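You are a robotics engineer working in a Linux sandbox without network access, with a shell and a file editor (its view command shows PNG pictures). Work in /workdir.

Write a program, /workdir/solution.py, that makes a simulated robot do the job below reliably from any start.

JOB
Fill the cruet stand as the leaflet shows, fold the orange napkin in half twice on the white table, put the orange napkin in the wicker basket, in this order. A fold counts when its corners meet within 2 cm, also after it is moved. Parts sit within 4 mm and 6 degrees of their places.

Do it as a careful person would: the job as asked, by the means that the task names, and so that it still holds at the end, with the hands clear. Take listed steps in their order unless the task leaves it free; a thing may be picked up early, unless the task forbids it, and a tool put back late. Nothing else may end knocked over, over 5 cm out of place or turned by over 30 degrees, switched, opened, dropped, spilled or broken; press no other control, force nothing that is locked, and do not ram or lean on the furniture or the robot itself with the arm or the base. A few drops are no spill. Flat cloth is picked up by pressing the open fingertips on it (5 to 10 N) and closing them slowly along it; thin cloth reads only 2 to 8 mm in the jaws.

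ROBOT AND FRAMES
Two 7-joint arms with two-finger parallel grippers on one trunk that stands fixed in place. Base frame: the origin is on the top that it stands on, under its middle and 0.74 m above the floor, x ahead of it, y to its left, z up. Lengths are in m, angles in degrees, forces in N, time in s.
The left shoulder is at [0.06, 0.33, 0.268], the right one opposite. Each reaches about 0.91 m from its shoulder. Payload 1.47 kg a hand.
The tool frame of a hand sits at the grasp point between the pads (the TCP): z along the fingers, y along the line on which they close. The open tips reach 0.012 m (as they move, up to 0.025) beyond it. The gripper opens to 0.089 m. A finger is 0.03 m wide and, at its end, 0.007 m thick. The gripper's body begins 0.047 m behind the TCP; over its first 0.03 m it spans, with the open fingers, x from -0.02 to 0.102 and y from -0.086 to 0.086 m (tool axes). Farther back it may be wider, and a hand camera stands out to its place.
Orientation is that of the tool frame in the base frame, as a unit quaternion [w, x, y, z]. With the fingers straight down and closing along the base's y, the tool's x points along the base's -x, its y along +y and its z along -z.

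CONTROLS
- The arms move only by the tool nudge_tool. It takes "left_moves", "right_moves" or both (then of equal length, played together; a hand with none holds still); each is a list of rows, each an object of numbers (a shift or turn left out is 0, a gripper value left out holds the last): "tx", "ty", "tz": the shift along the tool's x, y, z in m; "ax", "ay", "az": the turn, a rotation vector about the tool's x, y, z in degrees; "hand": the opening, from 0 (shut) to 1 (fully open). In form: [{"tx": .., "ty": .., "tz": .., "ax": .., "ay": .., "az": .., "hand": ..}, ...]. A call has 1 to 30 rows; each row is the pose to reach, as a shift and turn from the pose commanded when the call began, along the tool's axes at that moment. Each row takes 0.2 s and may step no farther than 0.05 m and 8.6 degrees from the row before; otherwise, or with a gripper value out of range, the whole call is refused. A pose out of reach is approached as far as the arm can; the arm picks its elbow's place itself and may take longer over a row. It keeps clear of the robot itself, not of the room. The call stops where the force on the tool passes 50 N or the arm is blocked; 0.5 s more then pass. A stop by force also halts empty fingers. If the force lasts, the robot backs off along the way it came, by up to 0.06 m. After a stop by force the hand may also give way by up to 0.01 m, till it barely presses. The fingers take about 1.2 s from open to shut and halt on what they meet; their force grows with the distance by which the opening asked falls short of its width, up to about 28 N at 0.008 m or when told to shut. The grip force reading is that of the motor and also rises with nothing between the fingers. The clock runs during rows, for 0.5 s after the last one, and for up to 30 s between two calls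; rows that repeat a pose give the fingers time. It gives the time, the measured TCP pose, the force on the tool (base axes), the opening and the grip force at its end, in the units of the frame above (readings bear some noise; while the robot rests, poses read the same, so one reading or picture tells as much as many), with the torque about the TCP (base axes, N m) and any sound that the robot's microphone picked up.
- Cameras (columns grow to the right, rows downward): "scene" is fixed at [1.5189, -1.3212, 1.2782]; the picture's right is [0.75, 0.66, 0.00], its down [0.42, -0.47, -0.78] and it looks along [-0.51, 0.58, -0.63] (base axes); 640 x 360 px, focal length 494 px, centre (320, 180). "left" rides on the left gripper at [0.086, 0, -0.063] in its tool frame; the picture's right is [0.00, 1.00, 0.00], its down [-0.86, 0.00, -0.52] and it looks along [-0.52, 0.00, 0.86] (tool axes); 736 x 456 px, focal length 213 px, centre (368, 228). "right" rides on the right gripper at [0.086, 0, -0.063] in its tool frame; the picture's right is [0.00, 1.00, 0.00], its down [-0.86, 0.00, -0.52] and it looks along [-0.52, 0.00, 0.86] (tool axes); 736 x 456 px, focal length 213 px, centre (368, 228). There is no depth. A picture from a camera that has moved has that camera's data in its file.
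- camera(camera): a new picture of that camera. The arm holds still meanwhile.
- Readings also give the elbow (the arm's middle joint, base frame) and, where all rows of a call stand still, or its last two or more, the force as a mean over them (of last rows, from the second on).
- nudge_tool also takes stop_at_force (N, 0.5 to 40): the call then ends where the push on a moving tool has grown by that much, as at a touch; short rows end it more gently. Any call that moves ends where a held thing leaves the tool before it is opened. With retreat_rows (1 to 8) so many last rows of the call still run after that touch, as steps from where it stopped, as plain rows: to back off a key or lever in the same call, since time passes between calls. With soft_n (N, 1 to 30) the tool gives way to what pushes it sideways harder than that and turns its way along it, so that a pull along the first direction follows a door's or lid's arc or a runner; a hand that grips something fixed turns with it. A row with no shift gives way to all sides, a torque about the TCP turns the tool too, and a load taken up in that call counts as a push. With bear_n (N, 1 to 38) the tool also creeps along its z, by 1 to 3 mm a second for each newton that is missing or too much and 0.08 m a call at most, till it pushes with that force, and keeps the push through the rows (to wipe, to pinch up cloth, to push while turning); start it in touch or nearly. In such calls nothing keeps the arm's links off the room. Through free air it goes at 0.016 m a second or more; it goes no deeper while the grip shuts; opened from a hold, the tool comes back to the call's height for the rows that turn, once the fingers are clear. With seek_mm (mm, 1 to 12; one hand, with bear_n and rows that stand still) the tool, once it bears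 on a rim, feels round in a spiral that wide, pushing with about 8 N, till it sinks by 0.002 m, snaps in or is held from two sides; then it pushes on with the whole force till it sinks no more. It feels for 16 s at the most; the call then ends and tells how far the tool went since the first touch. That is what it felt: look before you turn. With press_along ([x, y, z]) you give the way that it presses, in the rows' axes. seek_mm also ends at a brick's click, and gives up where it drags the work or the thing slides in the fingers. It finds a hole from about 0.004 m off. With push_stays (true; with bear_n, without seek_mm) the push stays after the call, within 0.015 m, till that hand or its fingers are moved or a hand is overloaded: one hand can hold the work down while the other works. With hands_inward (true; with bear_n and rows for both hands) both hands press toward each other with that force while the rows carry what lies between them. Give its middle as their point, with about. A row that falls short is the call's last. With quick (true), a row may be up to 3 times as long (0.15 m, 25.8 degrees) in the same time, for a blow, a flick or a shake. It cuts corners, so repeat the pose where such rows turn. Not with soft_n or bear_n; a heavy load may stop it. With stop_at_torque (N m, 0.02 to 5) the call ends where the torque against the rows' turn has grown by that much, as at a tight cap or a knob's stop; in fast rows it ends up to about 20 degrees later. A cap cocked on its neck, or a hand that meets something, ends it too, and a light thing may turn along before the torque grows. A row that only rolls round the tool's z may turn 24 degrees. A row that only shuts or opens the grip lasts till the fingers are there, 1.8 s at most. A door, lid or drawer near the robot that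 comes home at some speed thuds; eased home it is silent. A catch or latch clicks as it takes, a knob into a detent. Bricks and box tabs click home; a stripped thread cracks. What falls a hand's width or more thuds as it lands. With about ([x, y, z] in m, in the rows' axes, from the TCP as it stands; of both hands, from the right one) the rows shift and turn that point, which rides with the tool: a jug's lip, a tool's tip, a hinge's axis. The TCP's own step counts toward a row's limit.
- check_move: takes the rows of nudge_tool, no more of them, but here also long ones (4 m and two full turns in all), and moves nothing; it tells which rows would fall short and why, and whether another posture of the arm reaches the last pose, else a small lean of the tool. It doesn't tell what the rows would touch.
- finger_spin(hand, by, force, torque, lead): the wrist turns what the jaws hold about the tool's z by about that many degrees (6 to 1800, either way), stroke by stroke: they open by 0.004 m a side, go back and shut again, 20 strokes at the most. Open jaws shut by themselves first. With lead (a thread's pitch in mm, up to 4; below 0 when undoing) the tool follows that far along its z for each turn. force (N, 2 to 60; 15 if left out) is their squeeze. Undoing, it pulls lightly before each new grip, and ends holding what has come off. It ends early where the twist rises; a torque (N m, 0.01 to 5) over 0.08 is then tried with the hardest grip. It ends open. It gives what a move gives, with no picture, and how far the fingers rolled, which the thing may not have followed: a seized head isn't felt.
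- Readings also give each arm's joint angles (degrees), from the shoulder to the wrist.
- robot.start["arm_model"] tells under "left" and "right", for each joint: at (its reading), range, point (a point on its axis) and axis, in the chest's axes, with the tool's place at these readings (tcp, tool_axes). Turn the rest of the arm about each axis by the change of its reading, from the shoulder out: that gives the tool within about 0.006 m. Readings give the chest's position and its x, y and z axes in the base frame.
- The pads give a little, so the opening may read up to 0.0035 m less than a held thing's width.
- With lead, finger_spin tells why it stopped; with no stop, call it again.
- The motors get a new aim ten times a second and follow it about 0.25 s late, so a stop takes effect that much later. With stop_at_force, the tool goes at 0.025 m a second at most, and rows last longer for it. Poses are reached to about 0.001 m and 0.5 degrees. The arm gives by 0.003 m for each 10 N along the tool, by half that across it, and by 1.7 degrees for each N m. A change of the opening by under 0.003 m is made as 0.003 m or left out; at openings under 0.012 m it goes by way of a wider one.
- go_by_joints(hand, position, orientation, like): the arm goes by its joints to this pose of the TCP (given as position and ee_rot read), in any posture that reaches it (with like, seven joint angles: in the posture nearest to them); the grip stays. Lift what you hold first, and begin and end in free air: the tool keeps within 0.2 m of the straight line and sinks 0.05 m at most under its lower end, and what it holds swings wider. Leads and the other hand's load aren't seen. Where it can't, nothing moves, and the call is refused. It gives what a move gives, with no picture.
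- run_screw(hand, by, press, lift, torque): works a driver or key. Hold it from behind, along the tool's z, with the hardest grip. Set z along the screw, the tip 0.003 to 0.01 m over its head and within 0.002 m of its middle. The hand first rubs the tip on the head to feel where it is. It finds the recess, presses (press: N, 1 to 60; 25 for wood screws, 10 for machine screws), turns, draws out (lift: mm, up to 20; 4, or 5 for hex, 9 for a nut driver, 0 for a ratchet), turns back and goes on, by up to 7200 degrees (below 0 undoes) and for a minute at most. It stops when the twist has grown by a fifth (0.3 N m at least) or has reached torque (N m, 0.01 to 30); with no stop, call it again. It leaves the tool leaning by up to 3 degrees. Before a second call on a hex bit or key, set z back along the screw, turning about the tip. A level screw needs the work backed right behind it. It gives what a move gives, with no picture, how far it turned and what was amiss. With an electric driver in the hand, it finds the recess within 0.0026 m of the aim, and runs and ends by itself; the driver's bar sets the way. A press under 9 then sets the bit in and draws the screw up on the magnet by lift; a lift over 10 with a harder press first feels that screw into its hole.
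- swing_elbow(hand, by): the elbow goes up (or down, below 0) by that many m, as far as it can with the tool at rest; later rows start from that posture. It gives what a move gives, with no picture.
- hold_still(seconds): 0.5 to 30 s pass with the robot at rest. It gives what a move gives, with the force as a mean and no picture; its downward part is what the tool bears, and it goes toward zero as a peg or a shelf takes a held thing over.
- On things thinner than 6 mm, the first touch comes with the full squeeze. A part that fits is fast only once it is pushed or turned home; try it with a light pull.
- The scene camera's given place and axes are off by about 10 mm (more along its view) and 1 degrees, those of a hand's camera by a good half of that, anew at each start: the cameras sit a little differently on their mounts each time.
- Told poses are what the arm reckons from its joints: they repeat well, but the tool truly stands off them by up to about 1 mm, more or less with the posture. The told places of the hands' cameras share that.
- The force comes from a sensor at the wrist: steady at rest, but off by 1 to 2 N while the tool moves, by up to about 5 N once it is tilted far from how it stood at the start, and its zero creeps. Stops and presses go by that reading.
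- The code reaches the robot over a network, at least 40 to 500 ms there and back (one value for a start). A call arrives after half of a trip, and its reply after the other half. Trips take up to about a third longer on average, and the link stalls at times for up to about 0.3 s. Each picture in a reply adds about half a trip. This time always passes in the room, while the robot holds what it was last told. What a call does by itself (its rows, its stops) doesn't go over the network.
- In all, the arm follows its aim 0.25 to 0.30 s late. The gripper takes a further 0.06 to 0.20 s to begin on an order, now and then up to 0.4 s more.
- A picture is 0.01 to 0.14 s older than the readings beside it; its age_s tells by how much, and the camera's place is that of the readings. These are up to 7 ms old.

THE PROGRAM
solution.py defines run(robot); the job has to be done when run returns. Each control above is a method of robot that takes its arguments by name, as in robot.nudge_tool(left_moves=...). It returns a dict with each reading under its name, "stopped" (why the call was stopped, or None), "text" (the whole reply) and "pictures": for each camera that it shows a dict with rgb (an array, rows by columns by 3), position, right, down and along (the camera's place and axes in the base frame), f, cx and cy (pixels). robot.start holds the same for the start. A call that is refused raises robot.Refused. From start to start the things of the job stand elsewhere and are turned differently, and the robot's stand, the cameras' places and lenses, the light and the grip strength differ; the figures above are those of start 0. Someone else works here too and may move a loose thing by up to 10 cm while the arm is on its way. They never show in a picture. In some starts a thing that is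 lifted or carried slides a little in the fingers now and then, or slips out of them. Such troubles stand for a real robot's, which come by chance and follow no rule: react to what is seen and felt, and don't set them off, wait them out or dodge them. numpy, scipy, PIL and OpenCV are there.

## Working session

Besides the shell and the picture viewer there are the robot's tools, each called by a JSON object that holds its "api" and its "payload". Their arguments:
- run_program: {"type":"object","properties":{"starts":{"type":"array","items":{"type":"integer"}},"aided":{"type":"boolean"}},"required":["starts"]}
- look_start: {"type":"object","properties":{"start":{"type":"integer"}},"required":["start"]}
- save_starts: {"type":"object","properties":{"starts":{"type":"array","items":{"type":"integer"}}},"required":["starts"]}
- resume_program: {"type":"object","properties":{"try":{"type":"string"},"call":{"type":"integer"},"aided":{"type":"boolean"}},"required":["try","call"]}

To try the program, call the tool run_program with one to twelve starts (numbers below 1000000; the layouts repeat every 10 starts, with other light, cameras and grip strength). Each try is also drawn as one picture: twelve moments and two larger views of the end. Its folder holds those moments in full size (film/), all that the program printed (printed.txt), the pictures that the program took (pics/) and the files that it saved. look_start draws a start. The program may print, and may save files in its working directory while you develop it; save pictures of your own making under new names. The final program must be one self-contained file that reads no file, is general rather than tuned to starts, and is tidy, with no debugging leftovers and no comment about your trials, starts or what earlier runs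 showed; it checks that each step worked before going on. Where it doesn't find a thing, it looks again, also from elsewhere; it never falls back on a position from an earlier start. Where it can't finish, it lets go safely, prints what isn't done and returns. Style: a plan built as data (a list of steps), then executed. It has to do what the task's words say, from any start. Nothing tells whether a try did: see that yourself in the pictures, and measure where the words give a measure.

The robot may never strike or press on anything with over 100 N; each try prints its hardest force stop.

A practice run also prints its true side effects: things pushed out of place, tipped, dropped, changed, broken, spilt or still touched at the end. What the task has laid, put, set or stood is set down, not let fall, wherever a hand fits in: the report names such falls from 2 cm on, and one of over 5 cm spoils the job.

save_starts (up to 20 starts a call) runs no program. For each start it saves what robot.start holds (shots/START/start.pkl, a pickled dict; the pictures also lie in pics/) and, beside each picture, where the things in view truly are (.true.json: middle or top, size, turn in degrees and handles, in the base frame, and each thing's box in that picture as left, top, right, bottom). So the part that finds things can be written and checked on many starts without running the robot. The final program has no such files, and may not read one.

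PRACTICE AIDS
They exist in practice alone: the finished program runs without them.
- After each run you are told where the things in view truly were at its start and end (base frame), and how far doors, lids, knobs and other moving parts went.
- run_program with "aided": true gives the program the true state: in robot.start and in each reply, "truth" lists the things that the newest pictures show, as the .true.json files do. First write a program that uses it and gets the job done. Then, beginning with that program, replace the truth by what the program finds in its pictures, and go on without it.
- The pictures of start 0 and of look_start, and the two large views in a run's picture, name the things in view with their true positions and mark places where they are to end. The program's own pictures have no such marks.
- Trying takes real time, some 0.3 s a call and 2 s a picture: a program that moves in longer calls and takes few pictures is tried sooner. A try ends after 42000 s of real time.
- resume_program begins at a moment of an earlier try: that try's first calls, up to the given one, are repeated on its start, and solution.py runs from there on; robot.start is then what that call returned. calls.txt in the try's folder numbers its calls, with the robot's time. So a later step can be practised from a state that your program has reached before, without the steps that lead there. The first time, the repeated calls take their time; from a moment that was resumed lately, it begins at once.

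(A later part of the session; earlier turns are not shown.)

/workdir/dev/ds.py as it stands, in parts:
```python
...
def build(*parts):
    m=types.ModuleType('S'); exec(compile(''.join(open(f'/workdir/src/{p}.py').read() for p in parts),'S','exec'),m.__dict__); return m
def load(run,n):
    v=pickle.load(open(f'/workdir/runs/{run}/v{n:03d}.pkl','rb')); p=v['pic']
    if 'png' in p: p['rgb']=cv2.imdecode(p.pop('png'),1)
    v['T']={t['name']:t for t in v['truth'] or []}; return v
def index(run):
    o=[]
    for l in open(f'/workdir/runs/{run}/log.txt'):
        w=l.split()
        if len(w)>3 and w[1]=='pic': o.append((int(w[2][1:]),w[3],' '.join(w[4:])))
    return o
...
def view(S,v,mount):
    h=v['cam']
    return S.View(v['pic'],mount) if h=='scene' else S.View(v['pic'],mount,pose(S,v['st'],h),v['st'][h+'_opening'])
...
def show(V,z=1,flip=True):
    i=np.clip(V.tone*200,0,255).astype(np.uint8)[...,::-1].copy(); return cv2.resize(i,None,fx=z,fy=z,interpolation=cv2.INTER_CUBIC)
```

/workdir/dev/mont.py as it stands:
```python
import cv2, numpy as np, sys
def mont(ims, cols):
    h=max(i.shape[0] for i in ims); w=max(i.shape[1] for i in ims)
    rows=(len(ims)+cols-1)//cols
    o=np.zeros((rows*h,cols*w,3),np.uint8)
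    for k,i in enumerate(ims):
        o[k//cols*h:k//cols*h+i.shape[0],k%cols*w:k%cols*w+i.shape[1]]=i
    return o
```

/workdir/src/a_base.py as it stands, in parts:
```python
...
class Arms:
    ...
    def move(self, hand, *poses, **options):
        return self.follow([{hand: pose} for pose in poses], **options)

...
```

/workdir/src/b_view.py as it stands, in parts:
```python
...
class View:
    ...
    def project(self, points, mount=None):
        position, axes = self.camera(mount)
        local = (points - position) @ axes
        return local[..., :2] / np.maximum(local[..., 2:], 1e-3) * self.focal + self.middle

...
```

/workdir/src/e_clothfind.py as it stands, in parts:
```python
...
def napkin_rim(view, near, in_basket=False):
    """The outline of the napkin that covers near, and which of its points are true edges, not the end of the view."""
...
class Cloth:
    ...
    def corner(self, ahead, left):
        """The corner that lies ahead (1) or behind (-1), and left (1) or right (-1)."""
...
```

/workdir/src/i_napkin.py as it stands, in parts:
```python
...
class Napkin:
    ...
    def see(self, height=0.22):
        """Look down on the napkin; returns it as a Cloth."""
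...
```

{"api": "run_program", "payload": {"starts": [0,1,2,3,4,5,6,7,8,9,12,13], "aided": true}}

```text
start 0: the program ran to its end; ended at 443 s after 265 calls; force stops 0; side effects: none; picture: runs/030_start0/film.png
truly, at the start (base frame, m): cruet stand middle [0.485, -0.145, 0.082], turned 90.0 degrees; table oil bottle middle [0.676, -0.338, 0.068], turned 81.0 degrees; green sauce bottle middle [0.765, -0.353, 0.068], turned 81.0 degrees; table vinegar bottle middle [0.587, -0.323, 0.068], turned 81.0 degrees; table salt shaker middle [0.629, -0.406, 0.037], turned 81.0 degrees; table pepper shaker middle [0.767, -0.429, 0.037], turned 81.0 degrees; table paprika shaker middle [0.56, -0.394, 0.037], turned 81.0 degrees; toothpick holder middle [0.698, -0.418, 0.037], turned 81.0 degrees; orange napkin middle [0.663, 0.375, 0.0], its own corners [[0.838, 0.196, 0.001], [0.839, 0.54, 0.001], [0.497, 0.547, 0.001], [0.496, 0.203, 0.001]], 100% lying open; white table top [0.39, -0.025, 0.0], turned 90.0 degrees; wicker basket inside top [0.7, 0.006, 0.004], turned 94.0 degrees; cruet leaflet middle [0.229, -0.368, 0.133], turned 86.0 degrees
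truly, at the end (base frame, m): cruet stand middle [0.485, -0.145, 0.082], turned 90.0 degrees; table oil bottle middle [0.46, -0.216, 0.078], turned 81.0 degrees; green sauce bottle middle [0.46, -0.145, 0.078], turned 82.0 degrees; table vinegar bottle middle [0.46, -0.073, 0.078], turned 79.0 degrees; table salt shaker middle [0.526, -0.23, 0.047], turned 88.0 degrees; table pepper shaker middle [0.528, -0.173, 0.047], turned 88.0 degrees; table paprika shaker middle [0.526, -0.118, 0.047], turned 87.0 degrees; toothpick holder middle [0.528, -0.062, 0.047], turned 88.0 degrees; orange napkin middle [0.705, 0.008, 0.014], its own corners [[0.804, -0.048, 0.005], [0.766, -0.061, 0.008], [0.778, -0.074, 0.005], [0.791, -0.061, 0.005]], 23% lying open; wicker basket inside top [0.7, 0.006, 0.004], turned 94.0 degrees; wicker basket middle [0.7, 0.006, 0.019], turned 94.0 degrees; cruet leaflet middle [0.229, -0.368, 0.133], turned 86.0 degrees; brown cruet tray middle [0.671, -0.37, 0.006], turned 81.0 degrees
truly, parts that move: burger press plunger slides from 0 (shut) to 85 (open) mm: -0 at the start, -0 to -0 on the way, -0 at the end; take-away box inner wall turns from 90 (shut) to 0 (open) degrees: 0 at the start, 0 to 0 on the way, 0 at the end; salad spinner basket turns from 0 (shut) to 360 (open) degrees: -0 at the start, -0 to -0 on the way, -0 at the end; salad spinner lid turns from 0 (shut) to 105 (open) degrees: -0 at the start, -0 to -0 on the way, -0 at the end
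The stand is filled, and the napkin lies folded in the basket.
peppe rim x1  o 2.0 2.4  F1 R (-5,1) L (14,-13) | o 4.4  F2 (-5,0) (-9,1) (-22,2,7) MAX 23 z 36 | (0.065, 0.08, 8, 0.13, 0.05) o 11.6  pinched (-15,-10) (-35,-16,7) (-43,18,34) MAX 57 z 46 | up 11.2 (-24,-6) (-14,-4,23) (-44,24,161) MAX 168 z 172 | down (-10,-5) (-7,-4,9) (-44,26,53) MAX 73 z 54 | TABLE (-8,-4) (-4,-2) (-19,6) MAX 20 z 35 | (0.12, 0.0885, 8, 0.13, 0.0) o 3.6  pinched (-7,1) (-3,6) (-32,11,26) MAX 42 z 53 | up 3.6 (-7,-20) (-6,-10,14) (-26,-28,46) MAX 59 z 170 | over (-2,-20) (-4,-12,15) (-15,-16,38) MAX 43 z 171 | down (-9,-15) (-22,-18) (-40,-23,26) MAX 52 z 58 | BASKET (-13,-13) (-26,-26) (-38,-13) MAX 40 z 38 |

start 1: the program ran to its end; ended at 781 s after 386 calls; force stops 0; side effects: none; picture: runs/030_start1/film.png
truly, at the start (base frame, m): cruet stand middle [0.485, -0.045, 0.082], turned 90.0 degrees; table oil bottle middle [0.684, -0.261, 0.068], turned 88.0 degrees; green sauce bottle middle [0.774, -0.265, 0.068], turned 88.0 degrees; table vinegar bottle middle [0.594, -0.257, 0.068], turned 88.0 degrees; table salt shaker middle [0.646, -0.334, 0.037], turned 88.0 degrees; table pepper shaker middle [0.785, -0.34, 0.037], turned 88.0 degrees; table paprika shaker middle [0.576, -0.331, 0.037], turned 88.0 degrees; toothpick holder middle [0.716, -0.337, 0.037], turned 88.0 degrees; orange napkin middle [0.612, 0.437, 0.0], its own corners [[0.8, 0.272, 0.001], [0.774, 0.615, 0.001], [0.433, 0.595, 0.001], [0.459, 0.252, 0.001]], 100% lying open; white table top [0.39, 0.075, 0.0], turned 90.0 degrees; wicker basket inside top [0.693, 0.087, 0.004], turned 91.0 degrees; cruet leaflet middle [0.27, -0.297, 0.133], turned 90.0 degrees
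truly, at the end (base frame, m): cruet stand middle [0.485, -0.045, 0.082], turned 90.0 degrees; table oil bottle middle [0.46, -0.117, 0.078], turned 79.0 degrees; green sauce bottle middle [0.706, -0.117, 0.022], turned -6.0 degrees; table vinegar bottle middle [0.462, 0.027, 0.078], turned 78.0 degrees; table salt shaker middle [0.526, -0.13, 0.047], turned 87.0 degrees; table pepper shaker middle [0.527, -0.074, 0.047], turned 80.0 degrees; table paprika shaker middle [0.527, -0.018, 0.047], turned 87.0 degrees; toothpick holder middle [0.526, 0.039, 0.047], turned 87.0 degrees; orange napkin middle [0.701, 0.072, 0.017], its own corners [[0.77, -0.002, 0.005], [0.772, -0.009, 0.021], [0.78, -0.008, 0.005], [0.75, -0.001, 0.005]], 22% lying open; white table top [0.39, 0.075, 0.0], turned 90.0 degrees; wicker basket inside top [0.693, 0.087, 0.004], turned 91.0 degrees; wicker basket middle [0.693, 0.087, 0.019], turned 91.0 degrees; cruet leaflet middle [0.27, -0.297, 0.133], turned 90.0 degrees; brown cruet tray middle [0.682, -0.294, 0.006], turned 88.0 degrees
truly, parts that move: burger press plunger slides from 0 (shut) to 85 (open) mm: -0 at the start, -0 to -0 on the way, -0 at the end; salad spinner lid turns from 0 (shut) to 105 (open) degrees: -0 at the start, -0 to -0 on the way, -0 at the end; salad spinner basket turns from 0 (shut) to 360 (open) degrees: -0 at the start, -0 to -0 on the way, -0 at the end
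The stand is filled, and the napkin lies folded in the basket.
oil b carry: False oil b setdown again  [ 0.4856 -0.0455 -1.2551] green carry: stopped in row 7 (right hand): the held thing left the tool; the commanded pose is now the measured one green pick: None green pick: None green pick: None green pick: None green pick: None green pick: None green pick: None green pick: None green pick: None FAILED the green sauce bottle did not get into its ring peppe setdown o 2.1 2.4  F1 R (-14,-1) L (8,-14) | o 3.2 BAD o 4.9  F2 (-13,-2) (-5,-1) (-10,2) MAX 13 z 34 | (0.12, 0.0885, 8, 0.13, 0.0) o 3.5  pinched (-16,-2) (-4,-2) (-34,0,11) MAX 35 z 56 | up 3.2 (-10,-16,13) (-4,-10,15) (-10,-11,40) MAX 42 z 172 | down (-19,-30) (-6,-29) (-22,-21,13) MAX 35 z 61 | TABLE (-24,-35) (-1,-34) (-15,-27) MAX 42 z 38 | (0.065, 0.08, 8, 0.12, 0.06) o 6.3  pinched (-14,11) (9,-3) (-2,11,20) MAX 28 z 46 | up 6.3 (-14,12,-7) (7,-3) (-2,11,22) MAX 31 z 158 | over (-14,13,-6) (7,-3) (-2,11,22) MAX 30 z 159 | down (-13,12,-8) (7,-3) (-3,11,22) MAX 31 z 56 | BASKET (-20,1) (10,-6) (2,-7,16) MAX 30 z 44 |

start 2: the program ran to its end; ended at 484 s after 263 calls; force stops 0; side effects: none; picture: runs/030_start2/film.png
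truly, at the start (base frame, m): cruet stand middle [0.485, -0.249, 0.082], turned 91.0 degrees; table oil bottle middle [0.639, -0.441, 0.068], turned 93.0 degrees; green sauce bottle middle [0.729, -0.436, 0.068], turned 93.0 degrees; table vinegar bottle middle [0.549, -0.446, 0.068], turned 93.0 degrees; table salt shaker middle [0.608, -0.518, 0.037], turned 93.0 degrees; table pepper shaker middle [0.748, -0.51, 0.037], turned 93.0 degrees; table paprika shaker middle [0.538, -0.521, 0.037], turned 93.0 degrees; toothpick holder middle [0.678, -0.514, 0.037], turned 93.0 degrees; orange napkin middle [0.619, 0.246, 0.0], its own corners [[0.805, 0.078, 0.001], [0.784, 0.421, 0.001], [0.442, 0.407, 0.001], [0.463, 0.064, 0.001]], 100% lying open; white table top [0.39, -0.125, 0.0], turned 90.0 degrees; wicker basket inside top [0.699, -0.117, 0.004], turned 88.0 degrees; cruet leaflet middle [0.239, -0.46, 0.133], turned 93.0 degrees; wicker basket middle [0.699, -0.117, 0.019], turned 88.0 degrees
truly, at the end (base frame, m): cruet stand middle [0.485, -0.249, 0.082], turned 90.0 degrees; table oil bottle middle [0.462, -0.32, 0.078], turned 103.0 degrees; green sauce bottle middle [0.461, -0.25, 0.078], turned 102.0 degrees; table vinegar bottle middle [0.46, -0.178, 0.078], turned 107.0 degrees; table salt shaker middle [0.527, -0.333, 0.047], turned 112.0 degrees; table pepper shaker middle [0.528, -0.277, 0.047], turned 108.0 degrees; table paprika shaker middle [0.527, -0.221, 0.047], turned 115.0 degrees; toothpick holder middle [0.528, -0.165, 0.047], turned 110.0 degrees; orange napkin middle [0.434, 0.161, 0.002], its own corners [[0.511, -0.02, 0.001], [0.516, 0.317, 0.001], [0.505, 0.336, 0.001], [0.512, -0.005, 0.008]], 51% lying open; white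 table top [0.39, -0.125, 0.0], turned 90.0 degrees; wicker basket inside top [0.699, -0.117, 0.004], turned 88.0 degrees; brown cruet tray middle [0.641, -0.474, 0.006], turned 93.0 degrees; cruet leaflet middle [0.239, -0.46, 0.133], turned 93.0 degrees
truly, parts that move: burger press plunger slides from 0 (shut) to 85 (open) mm: -0 at the start, -0 to -0 on the way, -0 at the end; salad spinner basket turns from 0 (shut) to 360 (open) degrees: -0 at the start, -0 to -0 on the way, -0 at the end; salad spinner lid turns from 0 (shut) to 105 (open) degrees: -0 at the start, -0 to -0 on the way, -0 at the end
Could not fold the napkin in half again: the napkin's end could not be picked up
Not done: fold the napkin in half again; put the napkin in the basket
vineg rim x1  o 2.4 2.4  F1 R (-3,6,8) L (9,-9) | o 2.4 BAD o 1.9 BAD o 1.9 BAD o 1.9 BAD F2 (1,15,7) (-6,356) (5,337) MAX 356 z 20 |

start 3: the program ran to its end; ended at 548 s after 328 calls; force stops 0; side effects: none; picture: runs/030_start3/film.png
truly, at the start (base frame, m): cruet stand middle [0.466, 0.052, 0.082], turned 91.0 degrees; table oil bottle middle [0.665, -0.168, 0.068], turned 87.0 degrees; green sauce bottle middle [0.755, -0.174, 0.068], turned 87.0 degrees; table vinegar bottle middle [0.575, -0.163, 0.068], turned 87.0 degrees; table salt shaker middle [0.626, -0.241, 0.037], turned 87.0 degrees; table pepper shaker middle [0.766, -0.249, 0.037], turned 87.0 degrees; table paprika shaker middle [0.556, -0.237, 0.037], turned 87.0 degrees; toothpick holder middle [0.696, -0.245, 0.037], turned 87.0 degrees; orange napkin middle [0.645, 0.561, 0.0], its own corners [[0.838, 0.402, 0.001], [0.802, 0.743, 0.001], [0.461, 0.714, 0.001], [0.497, 0.372, 0.001]], 100% lying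 open; white table top [0.39, 0.175, 0.0], turned 90.0 degrees; wicker basket inside top [0.71, 0.126, 0.004], turned 93.0 degrees
truly, at the end (base frame, m): cruet stand middle [0.466, 0.052, 0.082], turned 91.0 degrees; table oil bottle middle [0.443, -0.021, 0.078], turned 73.0 degrees; green sauce bottle middle [0.443, 0.052, 0.078], turned 74.0 degrees; table vinegar bottle middle [0.442, 0.124, 0.078], turned 67.0 degrees; table salt shaker middle [0.509, -0.031, 0.047], turned 81.0 degrees; table pepper shaker middle [0.508, 0.024, 0.047], turned 82.0 degrees; table paprika shaker middle [0.508, 0.08, 0.047], turned 80.0 degrees; toothpick holder middle [0.674, -0.329, 0.016], turned 170.0 degrees; orange napkin middle [0.439, 0.459, 0.003], its own corners [[0.521, 0.279, 0.001], [0.517, 0.617, 0.001], [0.508, 0.633, 0.001], [0.519, 0.291, 0.004]], 51% lying open; white table top [0.39, 0.175, 0.0], turned 90.0 degrees; wicker basket inside top [0.713, 0.124, 0.004], turned 93.0 degrees; cruet leaflet middle [0.258, -0.163, 0.133], turned 97.0 degrees; brown cruet tray middle [0.663, -0.199, 0.006], turned 87.0 degrees
truly, parts that move: burger press plunger slides from 0 (shut) to 85 (open) mm: -0 at the start, -0 to -0 on the way, -0 at the end; salad spinner basket turns from 0 (shut) to 360 (open) degrees: -0 at the start, -0 to -0 on the way, -0 at the end; salad spinner lid turns from 0 (shut) to 105 (open) degrees: -0 at the start, -0 to -0 on the way, -0 at the end
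Could not fold the napkin in half again: the napkin's end could not be picked up
Not done: fold the napkin in half again; put the napkin in the basket
peppe rim x1  tooth carry: stopped in row 1 (right hand): the held thing left the tool; the commanded pose is now the measured one tooth pick: None tooth pick: None tooth pick: None tooth pick: None tooth pick: None tooth pick: None tooth pick: None tooth pick: the fingers missed tooth pick: None FAILED the toothpick holder did not get into its ring o 2.3 2.3  F1 R (-8,1) L (8,-11) | o 2.0 BAD o 2.0 BAD o 2.7 BAD o 2.3 BAD F2 (-2,12) (-13,354) (-4,338) MAX 354 z 18 |

start 4: the program ran to its end; ended at 314 s after 198 calls; force stops 0; side effects: none; picture: runs/030_start4/film.png
truly, at the start (base frame, m): cruet stand middle [0.485, 0.005, 0.082], turned 90.0 degrees; table oil bottle middle [0.636, -0.18, 0.068], turned 98.0 degrees; green sauce bottle middle [0.725, -0.168, 0.068], turned 98.0 degrees; table vinegar bottle middle [0.547, -0.192, 0.068], turned 98.0 degrees; table salt shaker middle [0.611, -0.259, 0.037], turned 98.0 degrees; table pepper shaker middle [0.75, -0.241, 0.037], turned 98.0 degrees; table paprika shaker middle [0.542, -0.269, 0.037], turned 98.0 degrees; toothpick holder middle [0.68, -0.25, 0.037], turned 98.0 degrees; orange napkin middle [0.647, 0.527, 0.0], its own corners [[0.813, 0.339, 0.001], [0.831, 0.683, 0.001], [0.49, 0.707, 0.001], [0.472, 0.363, 0.001]], 100% lying open; white table top [0.39, 0.125, 0.0], turned 90.0 degrees; wicker basket inside top [0.699, 0.159, 0.004], turned 95.0 degrees; cruet leaflet middle [0.252, -0.215, 0.133], turned 87.0 degrees
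truly, at the end (base frame, m): cruet stand middle [0.485, 0.005, 0.082], turned 90.0 degrees; table oil bottle middle [0.46, -0.068, 0.078], turned 83.0 degrees; green sauce bottle middle [0.461, 0.004, 0.078], turned 84.0 degrees; table vinegar bottle middle [0.46, 0.076, 0.078], turned 82.0 degrees; table salt shaker middle [0.527, -0.079, 0.047], turned 90.0 degrees; table pepper shaker middle [0.527, -0.023, 0.047], turned 85.0 degrees; table paprika shaker middle [0.527, 0.033, 0.047], turned 90.0 degrees; toothpick holder middle [0.528, 0.089, 0.047], turned 90.0 degrees; orange napkin middle [0.504, 0.33, 0.002], its own corners [[0.519, 0.138, 0.001], [0.633, 0.463, 0.001], [0.645, 0.445, 0.002], [0.52, 0.143, 0.006]], 52% lying open; white table top [0.39, 0.125, 0.0], turned 90.0 degrees; wicker basket inside top [0.699, 0.159, 0.004], turned 95.0 degrees; cruet leaflet middle [0.252, -0.215, 0.133], turned 87.0 degrees; brown cruet tray middle [0.64, -0.213, 0.006], turned 98.0 degrees; wicker basket middle [0.699, 0.159, 0.019], turned 95.0 degrees
truly, parts that move: burger press plunger slides from 0 (shut) to 85 (open) mm: -0 at the start, -0 to -0 on the way, -0 at the end; salad spinner basket turns from 0 (shut) to 360 (open) degrees: -0 at the start, -0 to -0 on the way, -0 at the end; salad spinner lid turns from 0 (shut) to 105 (open) degrees: -0 at the start, -0 to -0 on the way, -0 at the end
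Could not fold the napkin in half: the napkin does not show as a whole
Not done: fold the napkin in half; fold the napkin in half again; put the napkin in the basket
tooth rim x1  o 2.0 2.0

start 5: the program ran to its end; ended at 522 s after 292 calls; force stops 1, the hardest at 56 N; side effects: none; picture: runs/030_start5/film.png
truly, at the start (base frame, m): cruet stand middle [0.485, -0.095, 0.082], turned 90.0 degrees; table oil bottle middle [0.651, -0.292, 0.068], turned 80.0 degrees; green sauce bottle middle [0.739, -0.307, 0.068], turned 80.0 degrees; table vinegar bottle middle [0.562, -0.276, 0.068], turned 80.0 degrees; table salt shaker middle [0.603, -0.36, 0.037], turned 80.0 degrees; table pepper shaker middle [0.741, -0.384, 0.037], turned 80.0 degrees; table paprika shaker middle [0.534, -0.348, 0.037], turned 80.0 degrees; toothpick holder middle [0.672, -0.372, 0.037], turned 80.0 degrees; orange napkin middle [0.665, 0.389, 0.0], its own corners [[0.834, 0.204, 0.001], [0.846, 0.547, 0.001], [0.505, 0.567, 0.001], [0.492, 0.223, 0.001]], 100% lying open; white table top [0.39, 0.025, 0.0], turned 90.0 degrees; wicker basket inside top [0.706, -0.007, 0.004], turned 98.0 degrees; cruet leaflet middle [0.249, -0.325, 0.133], turned 100.0 degrees
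truly, at the end (base frame, m): cruet stand middle [0.485, -0.095, 0.082], turned 90.0 degrees; table oil bottle middle [0.461, -0.167, 0.078], turned 85.0 degrees; green sauce bottle middle [0.46, -0.096, 0.078], turned 79.0 degrees; table vinegar bottle middle [0.46, -0.023, 0.078], turned 74.0 degrees; table salt shaker middle [0.527, -0.178, 0.047], turned 84.0 degrees; table pepper shaker middle [0.686, -0.293, 0.02], turned 174.0 degrees; table paprika shaker middle [0.526, -0.068, 0.047], turned 82.0 degrees; toothpick holder middle [0.527, -0.011, 0.047], turned 82.0 degrees; orange napkin middle [0.717, -0.012, 0.017], its own corners [[0.792, -0.088, 0.005], [0.803, -0.069, 0.017], [0.799, -0.094, 0.021], [0.776, -0.085, 0.005]], 21% lying open; white table top [0.39, 0.025, 0.0], turned 90.0 degrees; wicker basket inside top [0.706, -0.007, 0.004], turned 98.0 degrees; wicker basket middle [0.706, -0.007, 0.019], turned 98.0 degrees; cruet leaflet middle [0.249, -0.325, 0.133], turned 100.0 degrees; brown cruet tray middle [0.645, -0.324, 0.006], turned 80.0 degrees
truly, parts that move: burger press plunger slides from 0 (shut) to 85 (open) mm: -0 at the start, -0 to -0 on the way, -0 at the end; salad spinner lid turns from 0 (shut) to 105 (open) degrees: -0 at the start, -0 to -0 on the way, -0 at the end; salad spinner basket turns from 0 (shut) to 360 (open) degrees: -0 at the start, -0 to -0 on the way, -0 at the end; salad spinner crank turns from 0 (shut) to 360 (open) degrees: -0 at the start, -0 to -0 on the way, -0 at the end
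The stand is filled, and the napkin lies folded in the basket.
oil b pick: stopped in row 5 (right hand): the held thing left the tool; the commanded pose is now the measured one peppe carry: stopped in row 8 (right hand): the held thing left the tool; the commanded pose is now the measured one peppe pick: None peppe pick: None peppe pick: None peppe pick: None peppe pick: stopped in row 3 (right hand): the force on the tool passed its limit at 56 N (the readings are from after the stop); the commanded pose is now the measured one FAILED stopped in row 3 (right hand): the force on the tool passed its limit at 56 N (the readings are from after the stop); the commanded pose is now the measured one o 1.9 2.4  F1 R (-10,0) L (12,-12) | o 4.8  F2 (-10,0) (-3,-4) (-13,-5) MAX 14 z 31 | (0.12, 0.07, 10, 0.14, 0.03) o 3.2  pinched (-11,2) (2,2) (-5,30,17) MAX 34 z 48 | up 3.2 (-13,-3,7) (-8,-7,13) (-9,12,35) MAX 38 z 171 | down (-17,1) (-4,0) (-4,19,13) MAX 25 z 51 | TABLE (-25,-4) (-4,-5) (9,18) MAX 40 z 35 | (0.065, 0.08, 12, 0.1, 0.06) o 6.5  pinched (-25,4,-11) (-8,-8,21) (-1,14,15) MAX 38 z 45 | up 6.0 (-22,8,-17) (-6,-9,24) (8,25,20) MAX 50 z 134 | over (-21,1,-19) (-3,-7,23) (-1,31,19) MAX 52 z 138 | down (-19,0,-21) (-6,-2,24) (-3,32,17) MAX 52 z 66 | BASKET (-16,3) (7,-6,16) (11,19,12) MAX 33 z 44 |

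start 6: the program ran to its end; ended at 595 s after 308 calls; force stops 0; side effects: none; picture: runs/030_start6/film.png
truly, at the start (base frame, m): cruet stand middle [0.485, -0.145, 0.082], turned 90.0 degrees; table oil bottle middle [0.662, -0.338, 0.068], turned 80.0 degrees; green sauce bottle middle [0.75, -0.353, 0.068], turned 80.0 degrees; table vinegar bottle middle [0.573, -0.323, 0.068], turned 80.0 degrees; table salt shaker middle [0.615, -0.406, 0.037], turned 80.0 degrees; table pepper shaker middle [0.753, -0.429, 0.037], turned 80.0 degrees; table paprika shaker middle [0.546, -0.395, 0.037], turned 80.0 degrees; toothpick holder middle [0.684, -0.418, 0.037], turned 80.0 degrees; orange napkin middle [0.582, 0.348, 0.0], its own corners [[0.793, 0.213, 0.001], [0.716, 0.548, 0.001], [0.381, 0.478, 0.001], [0.458, 0.143, 0.001]], 100% lying open; white table top [0.39, -0.025, 0.0], turned 90.0 degrees; wicker basket inside top [0.693, -0.042, 0.004], turned 92.0 degrees; cruet leaflet middle [0.254, -0.394, 0.133], turned 90.0 degrees
truly, at the end (base frame, m): cruet stand middle [0.485, -0.145, 0.082], turned 90.0 degrees; table oil bottle middle [0.46, -0.216, 0.078], turned 81.0 degrees; green sauce bottle middle [0.46, -0.145, 0.078], turned 80.0 degrees; table vinegar bottle middle [0.461, -0.072, 0.078], turned 78.0 degrees; table salt shaker middle [0.527, -0.229, 0.047], turned 83.0 degrees; table pepper shaker middle [0.528, -0.173, 0.047], turned 87.0 degrees; table paprika shaker middle [0.526, -0.117, 0.047], turned 86.0 degrees; toothpick holder middle [0.527, -0.061, 0.047], turned 87.0 degrees; orange napkin middle [0.713, -0.056, 0.013], its own corners [[0.775, -0.149, 0.005], [0.734, -0.06, 0.025], [0.782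, -0.148, 0.005], [0.769, -0.147, 0.006]], 22% lying open; white table top [0.39, -0.025, 0.0], turned 90.0 degrees; wicker basket inside top [0.693, -0.042, 0.004], turned 92.0 degrees; wicker basket middle [0.693, -0.042, 0.019], turned 92.0 degrees; cruet leaflet middle [0.254, -0.394, 0.133], turned 90.0 degrees; brown cruet tray middle [0.656, -0.371, 0.006], turned 80.0 degrees
truly, parts that move: burger press plunger slides from 0 (shut) to 85 (open) mm: -0 at the start, -0 to -0 on the way, -0 at the end; salad spinner basket turns from 0 (shut) to 360 (open) degrees: -0 at the start, -0 to -0 on the way, -0 at the end; salad spinner lid turns from 0 (shut) to 105 (open) degrees: -0 at the start, -0 to -0 on the way, -0 at the end; salad spinner crank turns from 0 (shut) to 360 (open) degrees: -0 at the start, -0 to -0 on the way, -0 at the end
The stand is filled, and the napkin lies folded in the basket.
tooth rim x2  o 2.4 2.4  F1 R (-6,4) L (7,-9) | o 3.5 BAD o 3.3 BAD o 4.0  F2 (-5,5) (2,5) (-51,89) MAX 102 z 33 | (0.085, 0.0885, 12, 0.13, 0.04) o 3.5  pinched (-2,14) (6,18) (-77,77,8) MAX 109 z 44 | up 3.5 (-8,5,6) (-1,9,10) (-70,81,36) MAX 112 z 170 | down (-1,9) (2,12,7) (-58,85,39) MAX 110 z 56 | TABLE (-2,8) (12,6) (-40,92,13) MAX 101 z 29 | (0.12, 0.0885, 12, 0.13, 0.03) o 4.4  pinched (-7,11) (4,10) (-36,104,38) MAX 116 z 60 | up 4.4 (-1,6,12) (8,6,11) (-31,90,60) MAX 112 z 178 | over (0,7,13) (8,7,12) (-39,86,59) MAX 111 z 180 | down (-1,12,7) (7,12,7) (-47,94,47) MAX 115 z 71 | BASKET (-6,2) (7,1) (-41,89,20) MAX 102 z 38 |

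start 7: the program ran to its end; ended at 467 s after 284 calls; force stops 0; side effects: none; picture: runs/030_start7/film.png
truly, at the start (base frame, m): cruet stand middle [0.485, -0.145, 0.082], turned 90.0 degrees; table oil bottle middle [0.654, -0.334, 0.068], turned 94.0 degrees; green sauce bottle middle [0.744, -0.328, 0.068], turned 94.0 degrees; table vinegar bottle middle [0.565, -0.341, 0.068], turned 94.0 degrees; table salt shaker middle [0.625, -0.412, 0.037], turned 94.0 degrees; table pepper shaker middle [0.764, -0.402, 0.037], turned 94.0 degrees; table paprika shaker middle [0.555, -0.416, 0.037], turned 94.0 degrees; toothpick holder middle [0.694, -0.407, 0.037], turned 94.0 degrees; orange napkin middle [0.653, 0.349, 0.0], its own corners [[0.836, 0.179, 0.001], [0.821, 0.522, 0.001], [0.479, 0.513, 0.001], [0.494, 0.17, 0.001]], 100% lying open; white table top [0.39, -0.025, 0.0], turned 90.0 degrees; wicker basket inside top [0.694, -0.009, 0.004], turned 88.0 degrees
truly, at the end (base frame, m): cruet stand middle [0.485, -0.145, 0.082], turned 90.0 degrees; table oil bottle middle [0.461, -0.217, 0.078], turned 95.0 degrees; green sauce bottle middle [0.462, -0.146, 0.078], turned 95.0 degrees; table vinegar bottle middle [0.461, -0.073, 0.078], turned 96.0 degrees; table salt shaker middle [0.527, -0.228, 0.047], turned 102.0 degrees; table pepper shaker middle [0.527, -0.173, 0.047], turned 100.0 degrees; table paprika shaker middle [0.526, -0.117, 0.047], turned 102.0 degrees; toothpick holder middle [0.527, -0.061, 0.047], turned 99.0 degrees; orange napkin middle [0.438, 0.254, 0.002], its own corners [[0.52, 0.074, 0.001], [0.522, 0.412, 0.001], [0.505, 0.431, 0.001], [0.518, 0.089, 0.005]], 50% lying open; white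 table top [0.39, -0.025, 0.0], turned 90.0 degrees; wicker basket inside top [0.694, -0.009, 0.004], turned 88.0 degrees; brown cruet tray middle [0.657, -0.367, 0.006], turned 94.0 degrees; cruet leaflet middle [0.227, -0.361, 0.133], turned 92.0 degrees
truly, parts that move: burger press plunger slides from 0 (shut) to 85 (open) mm: -0 at the start, -0 to -0 on the way, -0 at the end; salad spinner basket turns from 0 (shut) to 360 (open) degrees: -0 at the start, -0 to -0 on the way, -0 at the end; salad spinner lid turns from 0 (shut) to 105 (open) degrees: -0 at the start, -0 to -0 on the way, -0 at the end; salad spinner crank turns from 0 (shut) to 360 (open) degrees: -0 at the start, -0 to -0 on the way, -0 at the end
Could not fold the napkin in half again: the napkin's end could not be picked up
Not done: fold the napkin in half again; put the napkin in the basket
green rim x2  salt  rim x1  o 2.4 2.4  F1 R (-8,4) L (7,-9,10) | o 2.4 BAD o 2.0 BAD o 2.0 BAD o 2.0 BAD F2 (-2,15) (-15,357) (2,338) MAX 357 z 21 |

start 8: the program ran to its end; ended at 631 s after 319 calls; force stops 0; side effects: none; picture: runs/030_start8/film.png
truly, at the start (base frame, m): cruet stand middle [0.472, -0.242, 0.082], turned 89.0 degrees; table oil bottle middle [0.676, -0.435, 0.068], turned 96.0 degrees; green sauce bottle middle [0.765, -0.425, 0.068], turned 96.0 degrees; table vinegar bottle middle [0.586, -0.445, 0.068], turned 96.0 degrees; table salt shaker middle [0.649, -0.514, 0.037], turned 96.0 degrees; table pepper shaker middle [0.788, -0.498, 0.037], turned 96.0 degrees; table paprika shaker middle [0.58, -0.521, 0.037], turned 96.0 degrees; toothpick holder middle [0.719, -0.506, 0.037], turned 96.0 degrees; orange napkin middle [0.638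, 0.286, 0.0], its own corners [[0.808, 0.102, 0.001], [0.818, 0.445, 0.001], [0.477, 0.463, 0.001], [0.466, 0.119, 0.001]], 100% lying open; white table top [0.39, -0.125, 0.0], turned 90.0 degrees; wicker basket inside top [0.697, -0.11, 0.004], turned 100.0 degrees; cruet leaflet middle [0.269, -0.472, 0.133], turned 95.0 degrees; wicker basket middle [0.697, -0.11, 0.019], turned 100.0 degrees
truly, at the end (base frame, m): cruet stand middle [0.472, -0.242, 0.082], turned 89.0 degrees; table oil bottle middle [0.447, -0.313, 0.078], turned 105.0 degrees; green sauce bottle middle [0.448, -0.24, 0.078], turned 102.0 degrees; table vinegar bottle middle [0.449, -0.168, 0.078], turned 107.0 degrees; table salt shaker middle [0.512, -0.327, 0.047], turned 113.0 degrees; table pepper shaker middle [0.513, -0.271, 0.047], turned 104.0 degrees; table paprika shaker middle [0.513, -0.215, 0.047], turned 116.0 degrees; toothpick holder middle [0.517, -0.159, 0.047], turned 110.0 degrees; orange napkin middle [0.719, -0.122, 0.016], its own corners [[0.799, -0.187, 0.005], [0.752, -0.115, 0.021], [0.819, -0.183, 0.005], [0.775, -0.193, 0.005]], 23% lying open; white table top [0.39, -0.125, 0.0], turned 90.0 degrees; wicker basket inside top [0.697, -0.11, 0.004], turned 100.0 degrees; wicker basket middle [0.697, -0.11, 0.019], turned 100.0 degrees; burger press plunger middle [0.49, 0.62, 0.302], slid to -0.0 (shut 0.0, open 0.085); brown cruet tray middle [0.679, -0.468, 0.006], turned 96.0 degrees
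truly, parts that move: burger press plunger slides from 0 (shut) to 85 (open) mm: -0 at the start, -0 to -0 on the way, -0 at the end; salad spinner lid turns from 0 (shut) to 105 (open) degrees: -0 at the start, -0 to -0 on the way, -0 at the end; salad spinner basket turns from 0 (shut) to 360 (open) degrees: -0 at the start, -0 to -0 on the way, -0 at the end
The stand is filled, and the napkin lies folded in the basket.
green rim x1  peppe setdown o 1.9 1.9  F1 R (-10,3) L (7,-7,8) | o 3.2 BAD o 3.5 BAD o 4.1  F2 (-9,5) (0,7) (-55,93) MAX 108 z 35 | (0.075, 0.0885, 6, 0.13, 0.05) o 3.5  pinched (-22,-1,10) (-5,4,10) (-79,82,19) MAX 115 z 44 | up 3.5 (-20,-8,13) (-16,-13,33) (-88,67,43) MAX 118 z 169 | down (-31,-21,16) (-14,-19,30) (-84,63,39) MAX 112 z 55 | TABLE (-34,-9) (4,1) (-38,97,19) MAX 107 z 39 | (0.085, 0.075, 10, 0.12, 0.05) o 3.5  pinched (-37,6) (-5,9) (-44,90) MAX 100 z 51 | up 3.5 (-19,1,10) (-20,2,12) (-42,94,43) MAX 111 z 161 | over (-19,-5,12) (-20,-5,15) (-67,77,44) MAX 111 z 160 | down (-35,-15) (-17,-19) (-56,76,33) MAX 107 z 59 | BASKET (-24,-6) (20,4) (-47,72,16) MAX 96 z 45 |

start 9: the program ran to its end; ended at 453 s after 281 calls; force stops 0; side effects: none; picture: runs/030_start9/film.png
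truly, at the start (base frame, m): cruet stand middle [0.464, -0.236, 0.082], turned 92.0 degrees; table oil bottle middle [0.669, -0.44, 0.068], turned 94.0 degrees; green sauce bottle middle [0.759, -0.433, 0.068], turned 94.0 degrees; table vinegar bottle middle [0.579, -0.446, 0.068], turned 94.0 degrees; table salt shaker middle [0.639, -0.517, 0.037], turned 94.0 degrees; table pepper shaker middle [0.779, -0.507, 0.037], turned 94.0 degrees; table paprika shaker middle [0.57, -0.522, 0.037], turned 94.0 degrees; toothpick holder middle [0.709, -0.512, 0.037], turned 94.0 degrees; orange napkin middle [0.611, 0.243, 0.0], its own corners [[0.772, 0.051, 0.001], [0.798, 0.394, 0.001], [0.458, 0.427, 0.001], [0.432, 0.084, 0.001]], 100% lying open; white table top [0.39, -0.125, 0.0], turned 90.0 degrees; wicker basket inside top [0.706, -0.089, 0.004], turned 88.0 degrees; cruet leaflet middle [0.261, -0.465, 0.133], turned 93.0 degrees
truly, at the end (base frame, m): cruet stand middle [0.464, -0.236, 0.082], turned 92.0 degrees; table oil bottle middle [0.442, -0.308, 0.078], turned 105.0 degrees; green sauce bottle middle [0.44, -0.237, 0.078], turned 104.0 degrees; table vinegar bottle middle [0.438, -0.164, 0.078], turned 109.0 degrees; table salt shaker middle [0.508, -0.318, 0.047], turned 117.0 degrees; table pepper shaker middle [0.507, -0.263, 0.047], turned 106.0 degrees; table paprika shaker middle [0.505, -0.207, 0.047], turned 117.0 degrees; toothpick holder middle [0.504, -0.152, 0.047], turned 112.0 degrees; orange napkin middle [0.437, 0.168, 0.002], its own corners [[0.512, -0.016, 0.001], [0.524, 0.324, 0.001], [0.511, 0.344, 0.001], [0.513, 0.002, 0.007]], 51% lying open; white table top [0.39, -0.125, 0.0], turned 90.0 degrees; wicker basket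 inside top [0.706, -0.089, 0.004], turned 88.0 degrees; cruet leaflet middle [0.261, -0.465, 0.133], turned 93.0 degrees; brown cruet tray middle [0.671, -0.473, 0.006], turned 94.0 degrees
truly, parts that move: burger press plunger slides from 0 (shut) to 85 (open) mm: -0 at the start, -0 to -0 on the way, -0 at the end; salad spinner basket turns from 0 (shut) to 360 (open) degrees: -0 at the start, -0 to -0 on the way, -0 at the end; salad spinner lid turns from 0 (shut) to 105 (open) degrees: -0 at the start, -0 to -0 on the way, -0 at the end
Could not fold the napkin in half again: the napkin's end could not be picked up
Not done: fold the napkin in half again; put the napkin in the basket
peppe setdown tooth rim x1  o 2.0 2.0  F1 R (-7,5) L (9,-7) | o 2.0 BAD o 2.4 BAD o 2.4 BAD o 2.0 BAD F2 (1,18) (-1,360) (12,340) MAX 360 z 18 |

start 12: the program ran to its end; ended at 562 s after 269 calls; force stops 0; side effects: none; picture: runs/030_start12/film.png
truly, at the start (base frame, m): cruet stand middle [0.485, -0.249, 0.082], turned 91.0 degrees; table oil bottle middle [0.639, -0.441, 0.068], turned 93.0 degrees; green sauce bottle middle [0.729, -0.436, 0.068], turned 93.0 degrees; table vinegar bottle middle [0.549, -0.446, 0.068], turned 93.0 degrees; table salt shaker middle [0.608, -0.518, 0.037], turned 93.0 degrees; table pepper shaker middle [0.748, -0.51, 0.037], turned 93.0 degrees; table paprika shaker middle [0.538, -0.521, 0.037], turned 93.0 degrees; toothpick holder middle [0.678, -0.514, 0.037], turned 93.0 degrees; orange napkin middle [0.619, 0.246, 0.0], its own corners [[0.805, 0.078, 0.001], [0.784, 0.421, 0.001], [0.442, 0.407, 0.001], [0.463, 0.064, 0.001]], 100% lying open; white table top [0.39, -0.125, 0.0], turned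 90.0 degrees; wicker basket inside top [0.699, -0.117, 0.004], turned 88.0 degrees; cruet leaflet middle [0.239, -0.46, 0.133], turned 93.0 degrees
truly, at the end (base frame, m): cruet stand middle [0.485, -0.25, 0.082], turned 91.0 degrees; table oil bottle middle [0.461, -0.321, 0.078], turned 102.0 degrees; green sauce bottle middle [0.461, -0.249, 0.078], turned 101.0 degrees; table vinegar bottle middle [0.46, -0.178, 0.078], turned 107.0 degrees; table salt shaker middle [0.527, -0.334, 0.047], turned 113.0 degrees; table pepper shaker middle [0.527, -0.278, 0.047], turned 108.0 degrees; table paprika shaker middle [0.527, -0.222, 0.047], turned 115.0 degrees; toothpick holder middle [0.525, -0.165, 0.047], turned 111.0 degrees; orange napkin middle [0.701, -0.132, 0.026], its own corners [[0.582, -0.114, 0.052], [0.794, -0.236, 0.005], [0.803, -0.211, 0.005], [0.753, -0.18, 0.011]], 19% lying open; white table top [0.39, -0.125, 0.0], turned 90.0 degrees; wicker basket middle [0.699, -0.117, 0.019], turned 88.0 degrees; burger press plunger middle [0.49, 0.62, 0.302], slid to -0.0 (shut 0.0, open 0.085); brown cruet tray middle [0.641, -0.474, 0.006], turned 93.0 degrees
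truly, parts that move: burger press plunger slides from 0 (shut) to 85 (open) mm: -0 at the start, -0 to -0 on the way, -0 at the end; salad spinner lid turns from 0 (shut) to 105 (open) degrees: -0 at the start, -0 to -0 on the way, -0 at the end; salad spinner basket turns from 0 (shut) to 360 (open) degrees: -0 at the start, -0 to -0 on the way, -0 at the end
The stand is filled, and the napkin lies folded in the basket.
o 2.0 2.5  F1 R (-10,0) L (13,-14) | o 4.5  F2 (-10,-2) (2,-9) (-9,-10) MAX 14 z 34 | (0.12, 0.0885, 14, 0.13, 0.03) o 69.5  pinched (-11,6,9) (2,10) (-2,20,13) MAX 23 z 56 | up 2.7 (-29,-29,60) (-4,8,58) (-9,36,89) MAX 96 z 159 | down (-55,-32) (-1,1) (10,-38) MAX 65 z 77 | TABLE (-53,-28) (-2,2) (6,-56) MAX 65 z 71 | (0.05, 0.07, 8, 0.1, 0.06) o 5.5  pinched (-26,6) (25,-28) (21,-23,27) MAX 61 z 71 | up 5.5 (-32,5,99) (21,-21,90) (17,-21,117) MAX 120 z 147 | over (189,-25,100) (232,-64,87) (228,-64,114) MAX 262 z 155 | down (178,-65,-34) (219,-106,-46) (216,-104,-19) MAX 247 z 87 | BASKET (171,-66,-41) (221,-97,-47) (212,-122,-47) MAX 249 z 80 |

start 13: the program ran to its end; ended at 479 s after 262 calls; force stops 0; side effects: none; picture: runs/030_start13/film.png
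truly, at the start (base frame, m): cruet stand middle [0.466, 0.052, 0.082], turned 91.0 degrees; table oil bottle middle [0.665, -0.168, 0.068], turned 87.0 degrees; green sauce bottle middle [0.755, -0.174, 0.068], turned 87.0 degrees; table vinegar bottle middle [0.575, -0.163, 0.068], turned 87.0 degrees; table salt shaker middle [0.626, -0.241, 0.037], turned 87.0 degrees; table pepper shaker middle [0.766, -0.249, 0.037], turned 87.0 degrees; table paprika shaker middle [0.556, -0.237, 0.037], turned 87.0 degrees; toothpick holder middle [0.696, -0.245, 0.037], turned 87.0 degrees; orange napkin middle [0.645, 0.561, 0.0], its own corners [[0.838, 0.402, 0.001], [0.802, 0.743, 0.001], [0.461, 0.714, 0.001], [0.497, 0.372, 0.001]], 100% lying open; white table top [0.39, 0.175, 0.0], turned 90.0 degrees; wicker basket inside top [0.71, 0.126, 0.004], turned 93.0 degrees; cruet leaflet middle [0.258, -0.163, 0.133], turned 97.0 degrees
truly, at the end (base frame, m): cruet stand middle [0.466, 0.052, 0.082], turned 91.0 degrees; table oil bottle middle [0.443, -0.02, 0.078], turned 72.0 degrees; green sauce bottle middle [0.442, 0.052, 0.078], turned 74.0 degrees; table vinegar bottle middle [0.442, 0.124, 0.078], turned 69.0 degrees; table salt shaker middle [0.508, -0.032, 0.047], turned 78.0 degrees; table pepper shaker middle [0.508, 0.024, 0.047], turned 81.0 degrees; table paprika shaker middle [0.508, 0.08, 0.047], turned 77.0 degrees; toothpick holder middle [0.507, 0.136, 0.047], turned 80.0 degrees; orange napkin middle [0.732, 0.122, 0.015], its own corners [[0.798, 0.049, 0.005], [0.819, 0.064, 0.018], [0.79, 0.052, 0.011], [0.804, 0.058, 0.018]], 20% lying open; white table top [0.39, 0.175, 0.0], turned 90.0 degrees; wicker basket inside top [0.71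, 0.126, 0.004], turned 93.0 degrees; wicker basket middle [0.71, 0.126, 0.019], turned 93.0 degrees; cruet leaflet middle [0.258, -0.163, 0.133], turned 97.0 degrees; brown cruet tray middle [0.663, -0.201, 0.006], turned 87.0 degrees
truly, parts that move: burger press plunger slides from 0 (shut) to 85 (open) mm: -0 at the start, -0 to -0 on the way, -0 at the end; salad spinner basket turns from 0 (shut) to 360 (open) degrees: -0 at the start, -0 to -0 on the way, -0 at the end; salad spinner lid turns from 0 (shut) to 105 (open) degrees: -0 at the start, -0 to -0 on the way, -0 at the end
The stand is filled, and the napkin lies folded in the basket.
o 2.1 2.5  F1 R (12,9,15) L (-30,-7) | o 4.0  F2 (-15,9) (-27,-1) (12,3,13) MAX 40 z 24 | (0.075, 0.0885, 10, 0.1, 0.05) o 3.6  pinched (0,12,22) (-8,11,9) (-2,11,27) MAX 29 z 45 | up 3.6 (12,15,30) (0,14,19) (2,8,44) MAX 44 z 133 | down (3,9,18) (-7,6) (-12,0,28) MAX 30 z 50 | TABLE (0,5,15) (-14,-1,7) (2,-3,17) MAX 18 z 38 | (0.105, 0.0885, 10, 0.12, 0.04) o 6.1  pinched (4,8,16) (-11,4,12) (21,28,18) MAX 40 z 49 | up 5.1 (2,4,21) (-14,4,22) (20,14,21) MAX 35 z 161 | over (2,4,21) (-14,2,21) (19,15,20) MAX 35 z 161 | down (0,7,16) (-15,2,13) (15,19,16) MAX 34 z 58 | BASKET (6,9,13) (-8,3) (21,15,13) MAX 32 z 43 |
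```

```bash
cd /workdir
cat > dev/t12.py <<'E'
from ds import *
S=build('a_base','b_view','c_find','e_clothfind')
ims=[]
for run,pick in (('030_start4',(-5,-1)),('030_start13',None)):
    ix=[(n,t) for n,c,t in index(run) if t.startswith('fold_once')]
    for k in pick or (-2,-1):
        v=load(run,ix[k][0]); V=view(S,v,v['mount']); c=np.array(v['T']['orange napkin']['centre'][:2])
        rim,te=S.napkin_rim(V,c); i=show(V)
        if rim is not None:
            for p,t in zip(V.project(np.c_[rim,np.full(len(rim),.002)]),te): cv2.circle(i,tuple(p.astype(int)),0,(0,255,0) if t else (0,0,255),-1)
        ims.append(i)
cv2.imwrite('/workdir/view/a.png',mont(ims,2))
E
cd dev; python t12.py && echo ok;  grep -E 'fold_once/(take|lay)|^## (bench|see)' ../runs/030_start13/log.txt | sed 's/fold_once.//; s/J\[[^]]*\]//g; s/M\[[^]]*\]//g; s/{.*}//; s/ edge.*//' | cut -c1-210 | tail -17
```

```text
ok
170 297.8 take/pinch/_level   L6 [0.2836, 0.5407, 0.0246] F[-0.6, 0.7, 5.9]  o0.0524 g1.6  R6 [0.2269, 0.3433, 0.0231] F[-0.7, -0.7, 6.4]  o0.0524 g1.4   
171 299.4 take/pinch/_level   L4 [0.2837, 0.5407, 0.0246] F[-0.4, 0.6, 5.7]  o0.0524 g1.3  R4 [0.227, 0.3433, 0.0232] F[-0.9, -0.7, 6.2]  o0.0524 g1.2   
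172 301.0 take/pinch/_level   L4 [0.2838, 0.5407, 0.0244] F[-0.8, 0.0, 6.3]  o0.0524 g1.3  R4 [0.2274, 0.3431, 0.0233] F[-0.4, -0.5, 6.2]  o0.0521 g0.9   
173 304.3 take/pinch   L13 [0.3078, 0.5336, 0.0271] F[-0.8, -0.9, 4.3]  o0.0021 g25.0  R13 [0.2521, 0.3376, 0.0257] F[0.2, 1.3, 5.8]  o0.0025 g2.7   
174 306.3 take/pinch   L6 [0.3071, 0.5327, 0.0317] F[-0.4, -2.1, 0.2]  o0.0021 g25.0  R6 [0.2516, 0.3352, 0.026] F[0.5, 1.7, 0.6]  o0.0025 g2.6   
175 308.0 lay_over   L5 [0.307, 0.5289, 0.0644] F[0.0, -0.1, 0.0]  o0.0021 g24.5  R5 [0.2528, 0.3388, 0.0647] F[0.0, -0.1, -0.1]  o0.0025 g3.2   
176 310.2 lay_over   L7 [0.3647, 0.514, 0.1651] F[0.1, -0.4, 0.2]  o0.0021 g25.0  R7 [0.3117, 0.323, 0.1653] F[-0.2, 0.0, -0.8]  o0.0025 g2.8   
177 313.4 lay_over   L11 [0.4977, 0.4666, 0.0769] F[0.0, -0.1, 0.4]  o0.0021 g25.2  R11 [0.4575, 0.272, 0.0783] F[0.2, -0.1, -0.3]  o0.0025 g3.0   
178 316.6 lay_over   L8 [0.545, 0.4551, 0.0317] F[0.0, -0.2, 0.6]  o0.0021 g25.1  R8 [0.5008, 0.2556, 0.0335] F[0.1, 0.1, 0.2]  o0.0025 g3.0   
179 318.8 lay_over/spread   L7 [0.5589, 0.4514, 0.0318] F[0.0, -0.1, 0.6]  o0.0296 g0.1  R7 [0.515, 0.2514, 0.0354] F[-0.2, 0.2, -0.2]  o0.0296 g0.1   
180 321.3 lay_over/stroke   L9 [0.5942, 0.4424, 0.0617] F[0.1, 0.0, 0.3]  o0.0296 g0.0  R9 [0.5497, 0.243, 0.0665] F[0.0, 0.3, -0.3]  o0.0296 g0.1   
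181 323.4 lay_over   L6 [0.5021, 0.4665, 0.1947] F[0.2, -0.1, 0.5]  o0.0296 g0.0  R6 [0.4615, 0.269, 0.1968] F[-0.1, -0.2, 0.0]  o0.0296 g0.0   
## see [0.479 0.375] -8.3 [0.169 0.357] ['(-150,34)', '(-108,41)', '(3,-4)', '(3,-4)']
## see [0.441 0.446] -0.7 [0.167 0.356] ['(-153,14)', '(-115,24)', '(2,-4)', '(3,-4)']
## see [0.437 0.356] 2.5 [0.167 0.173] ['(-107,-9)', '(-127,163)', '(4,-3)', '(17,160)']
## see [0.437 0.356] 3.1 [0.167 0.172] ['(-106,-10)', '(-126,162)', '(5,-4)', '(18,159)']
## see [0.45  0.358] -2.2 [0.177 0.151] ['(-116,10)', '(-137,151)', '(19,-3)', '(1,128)']
```

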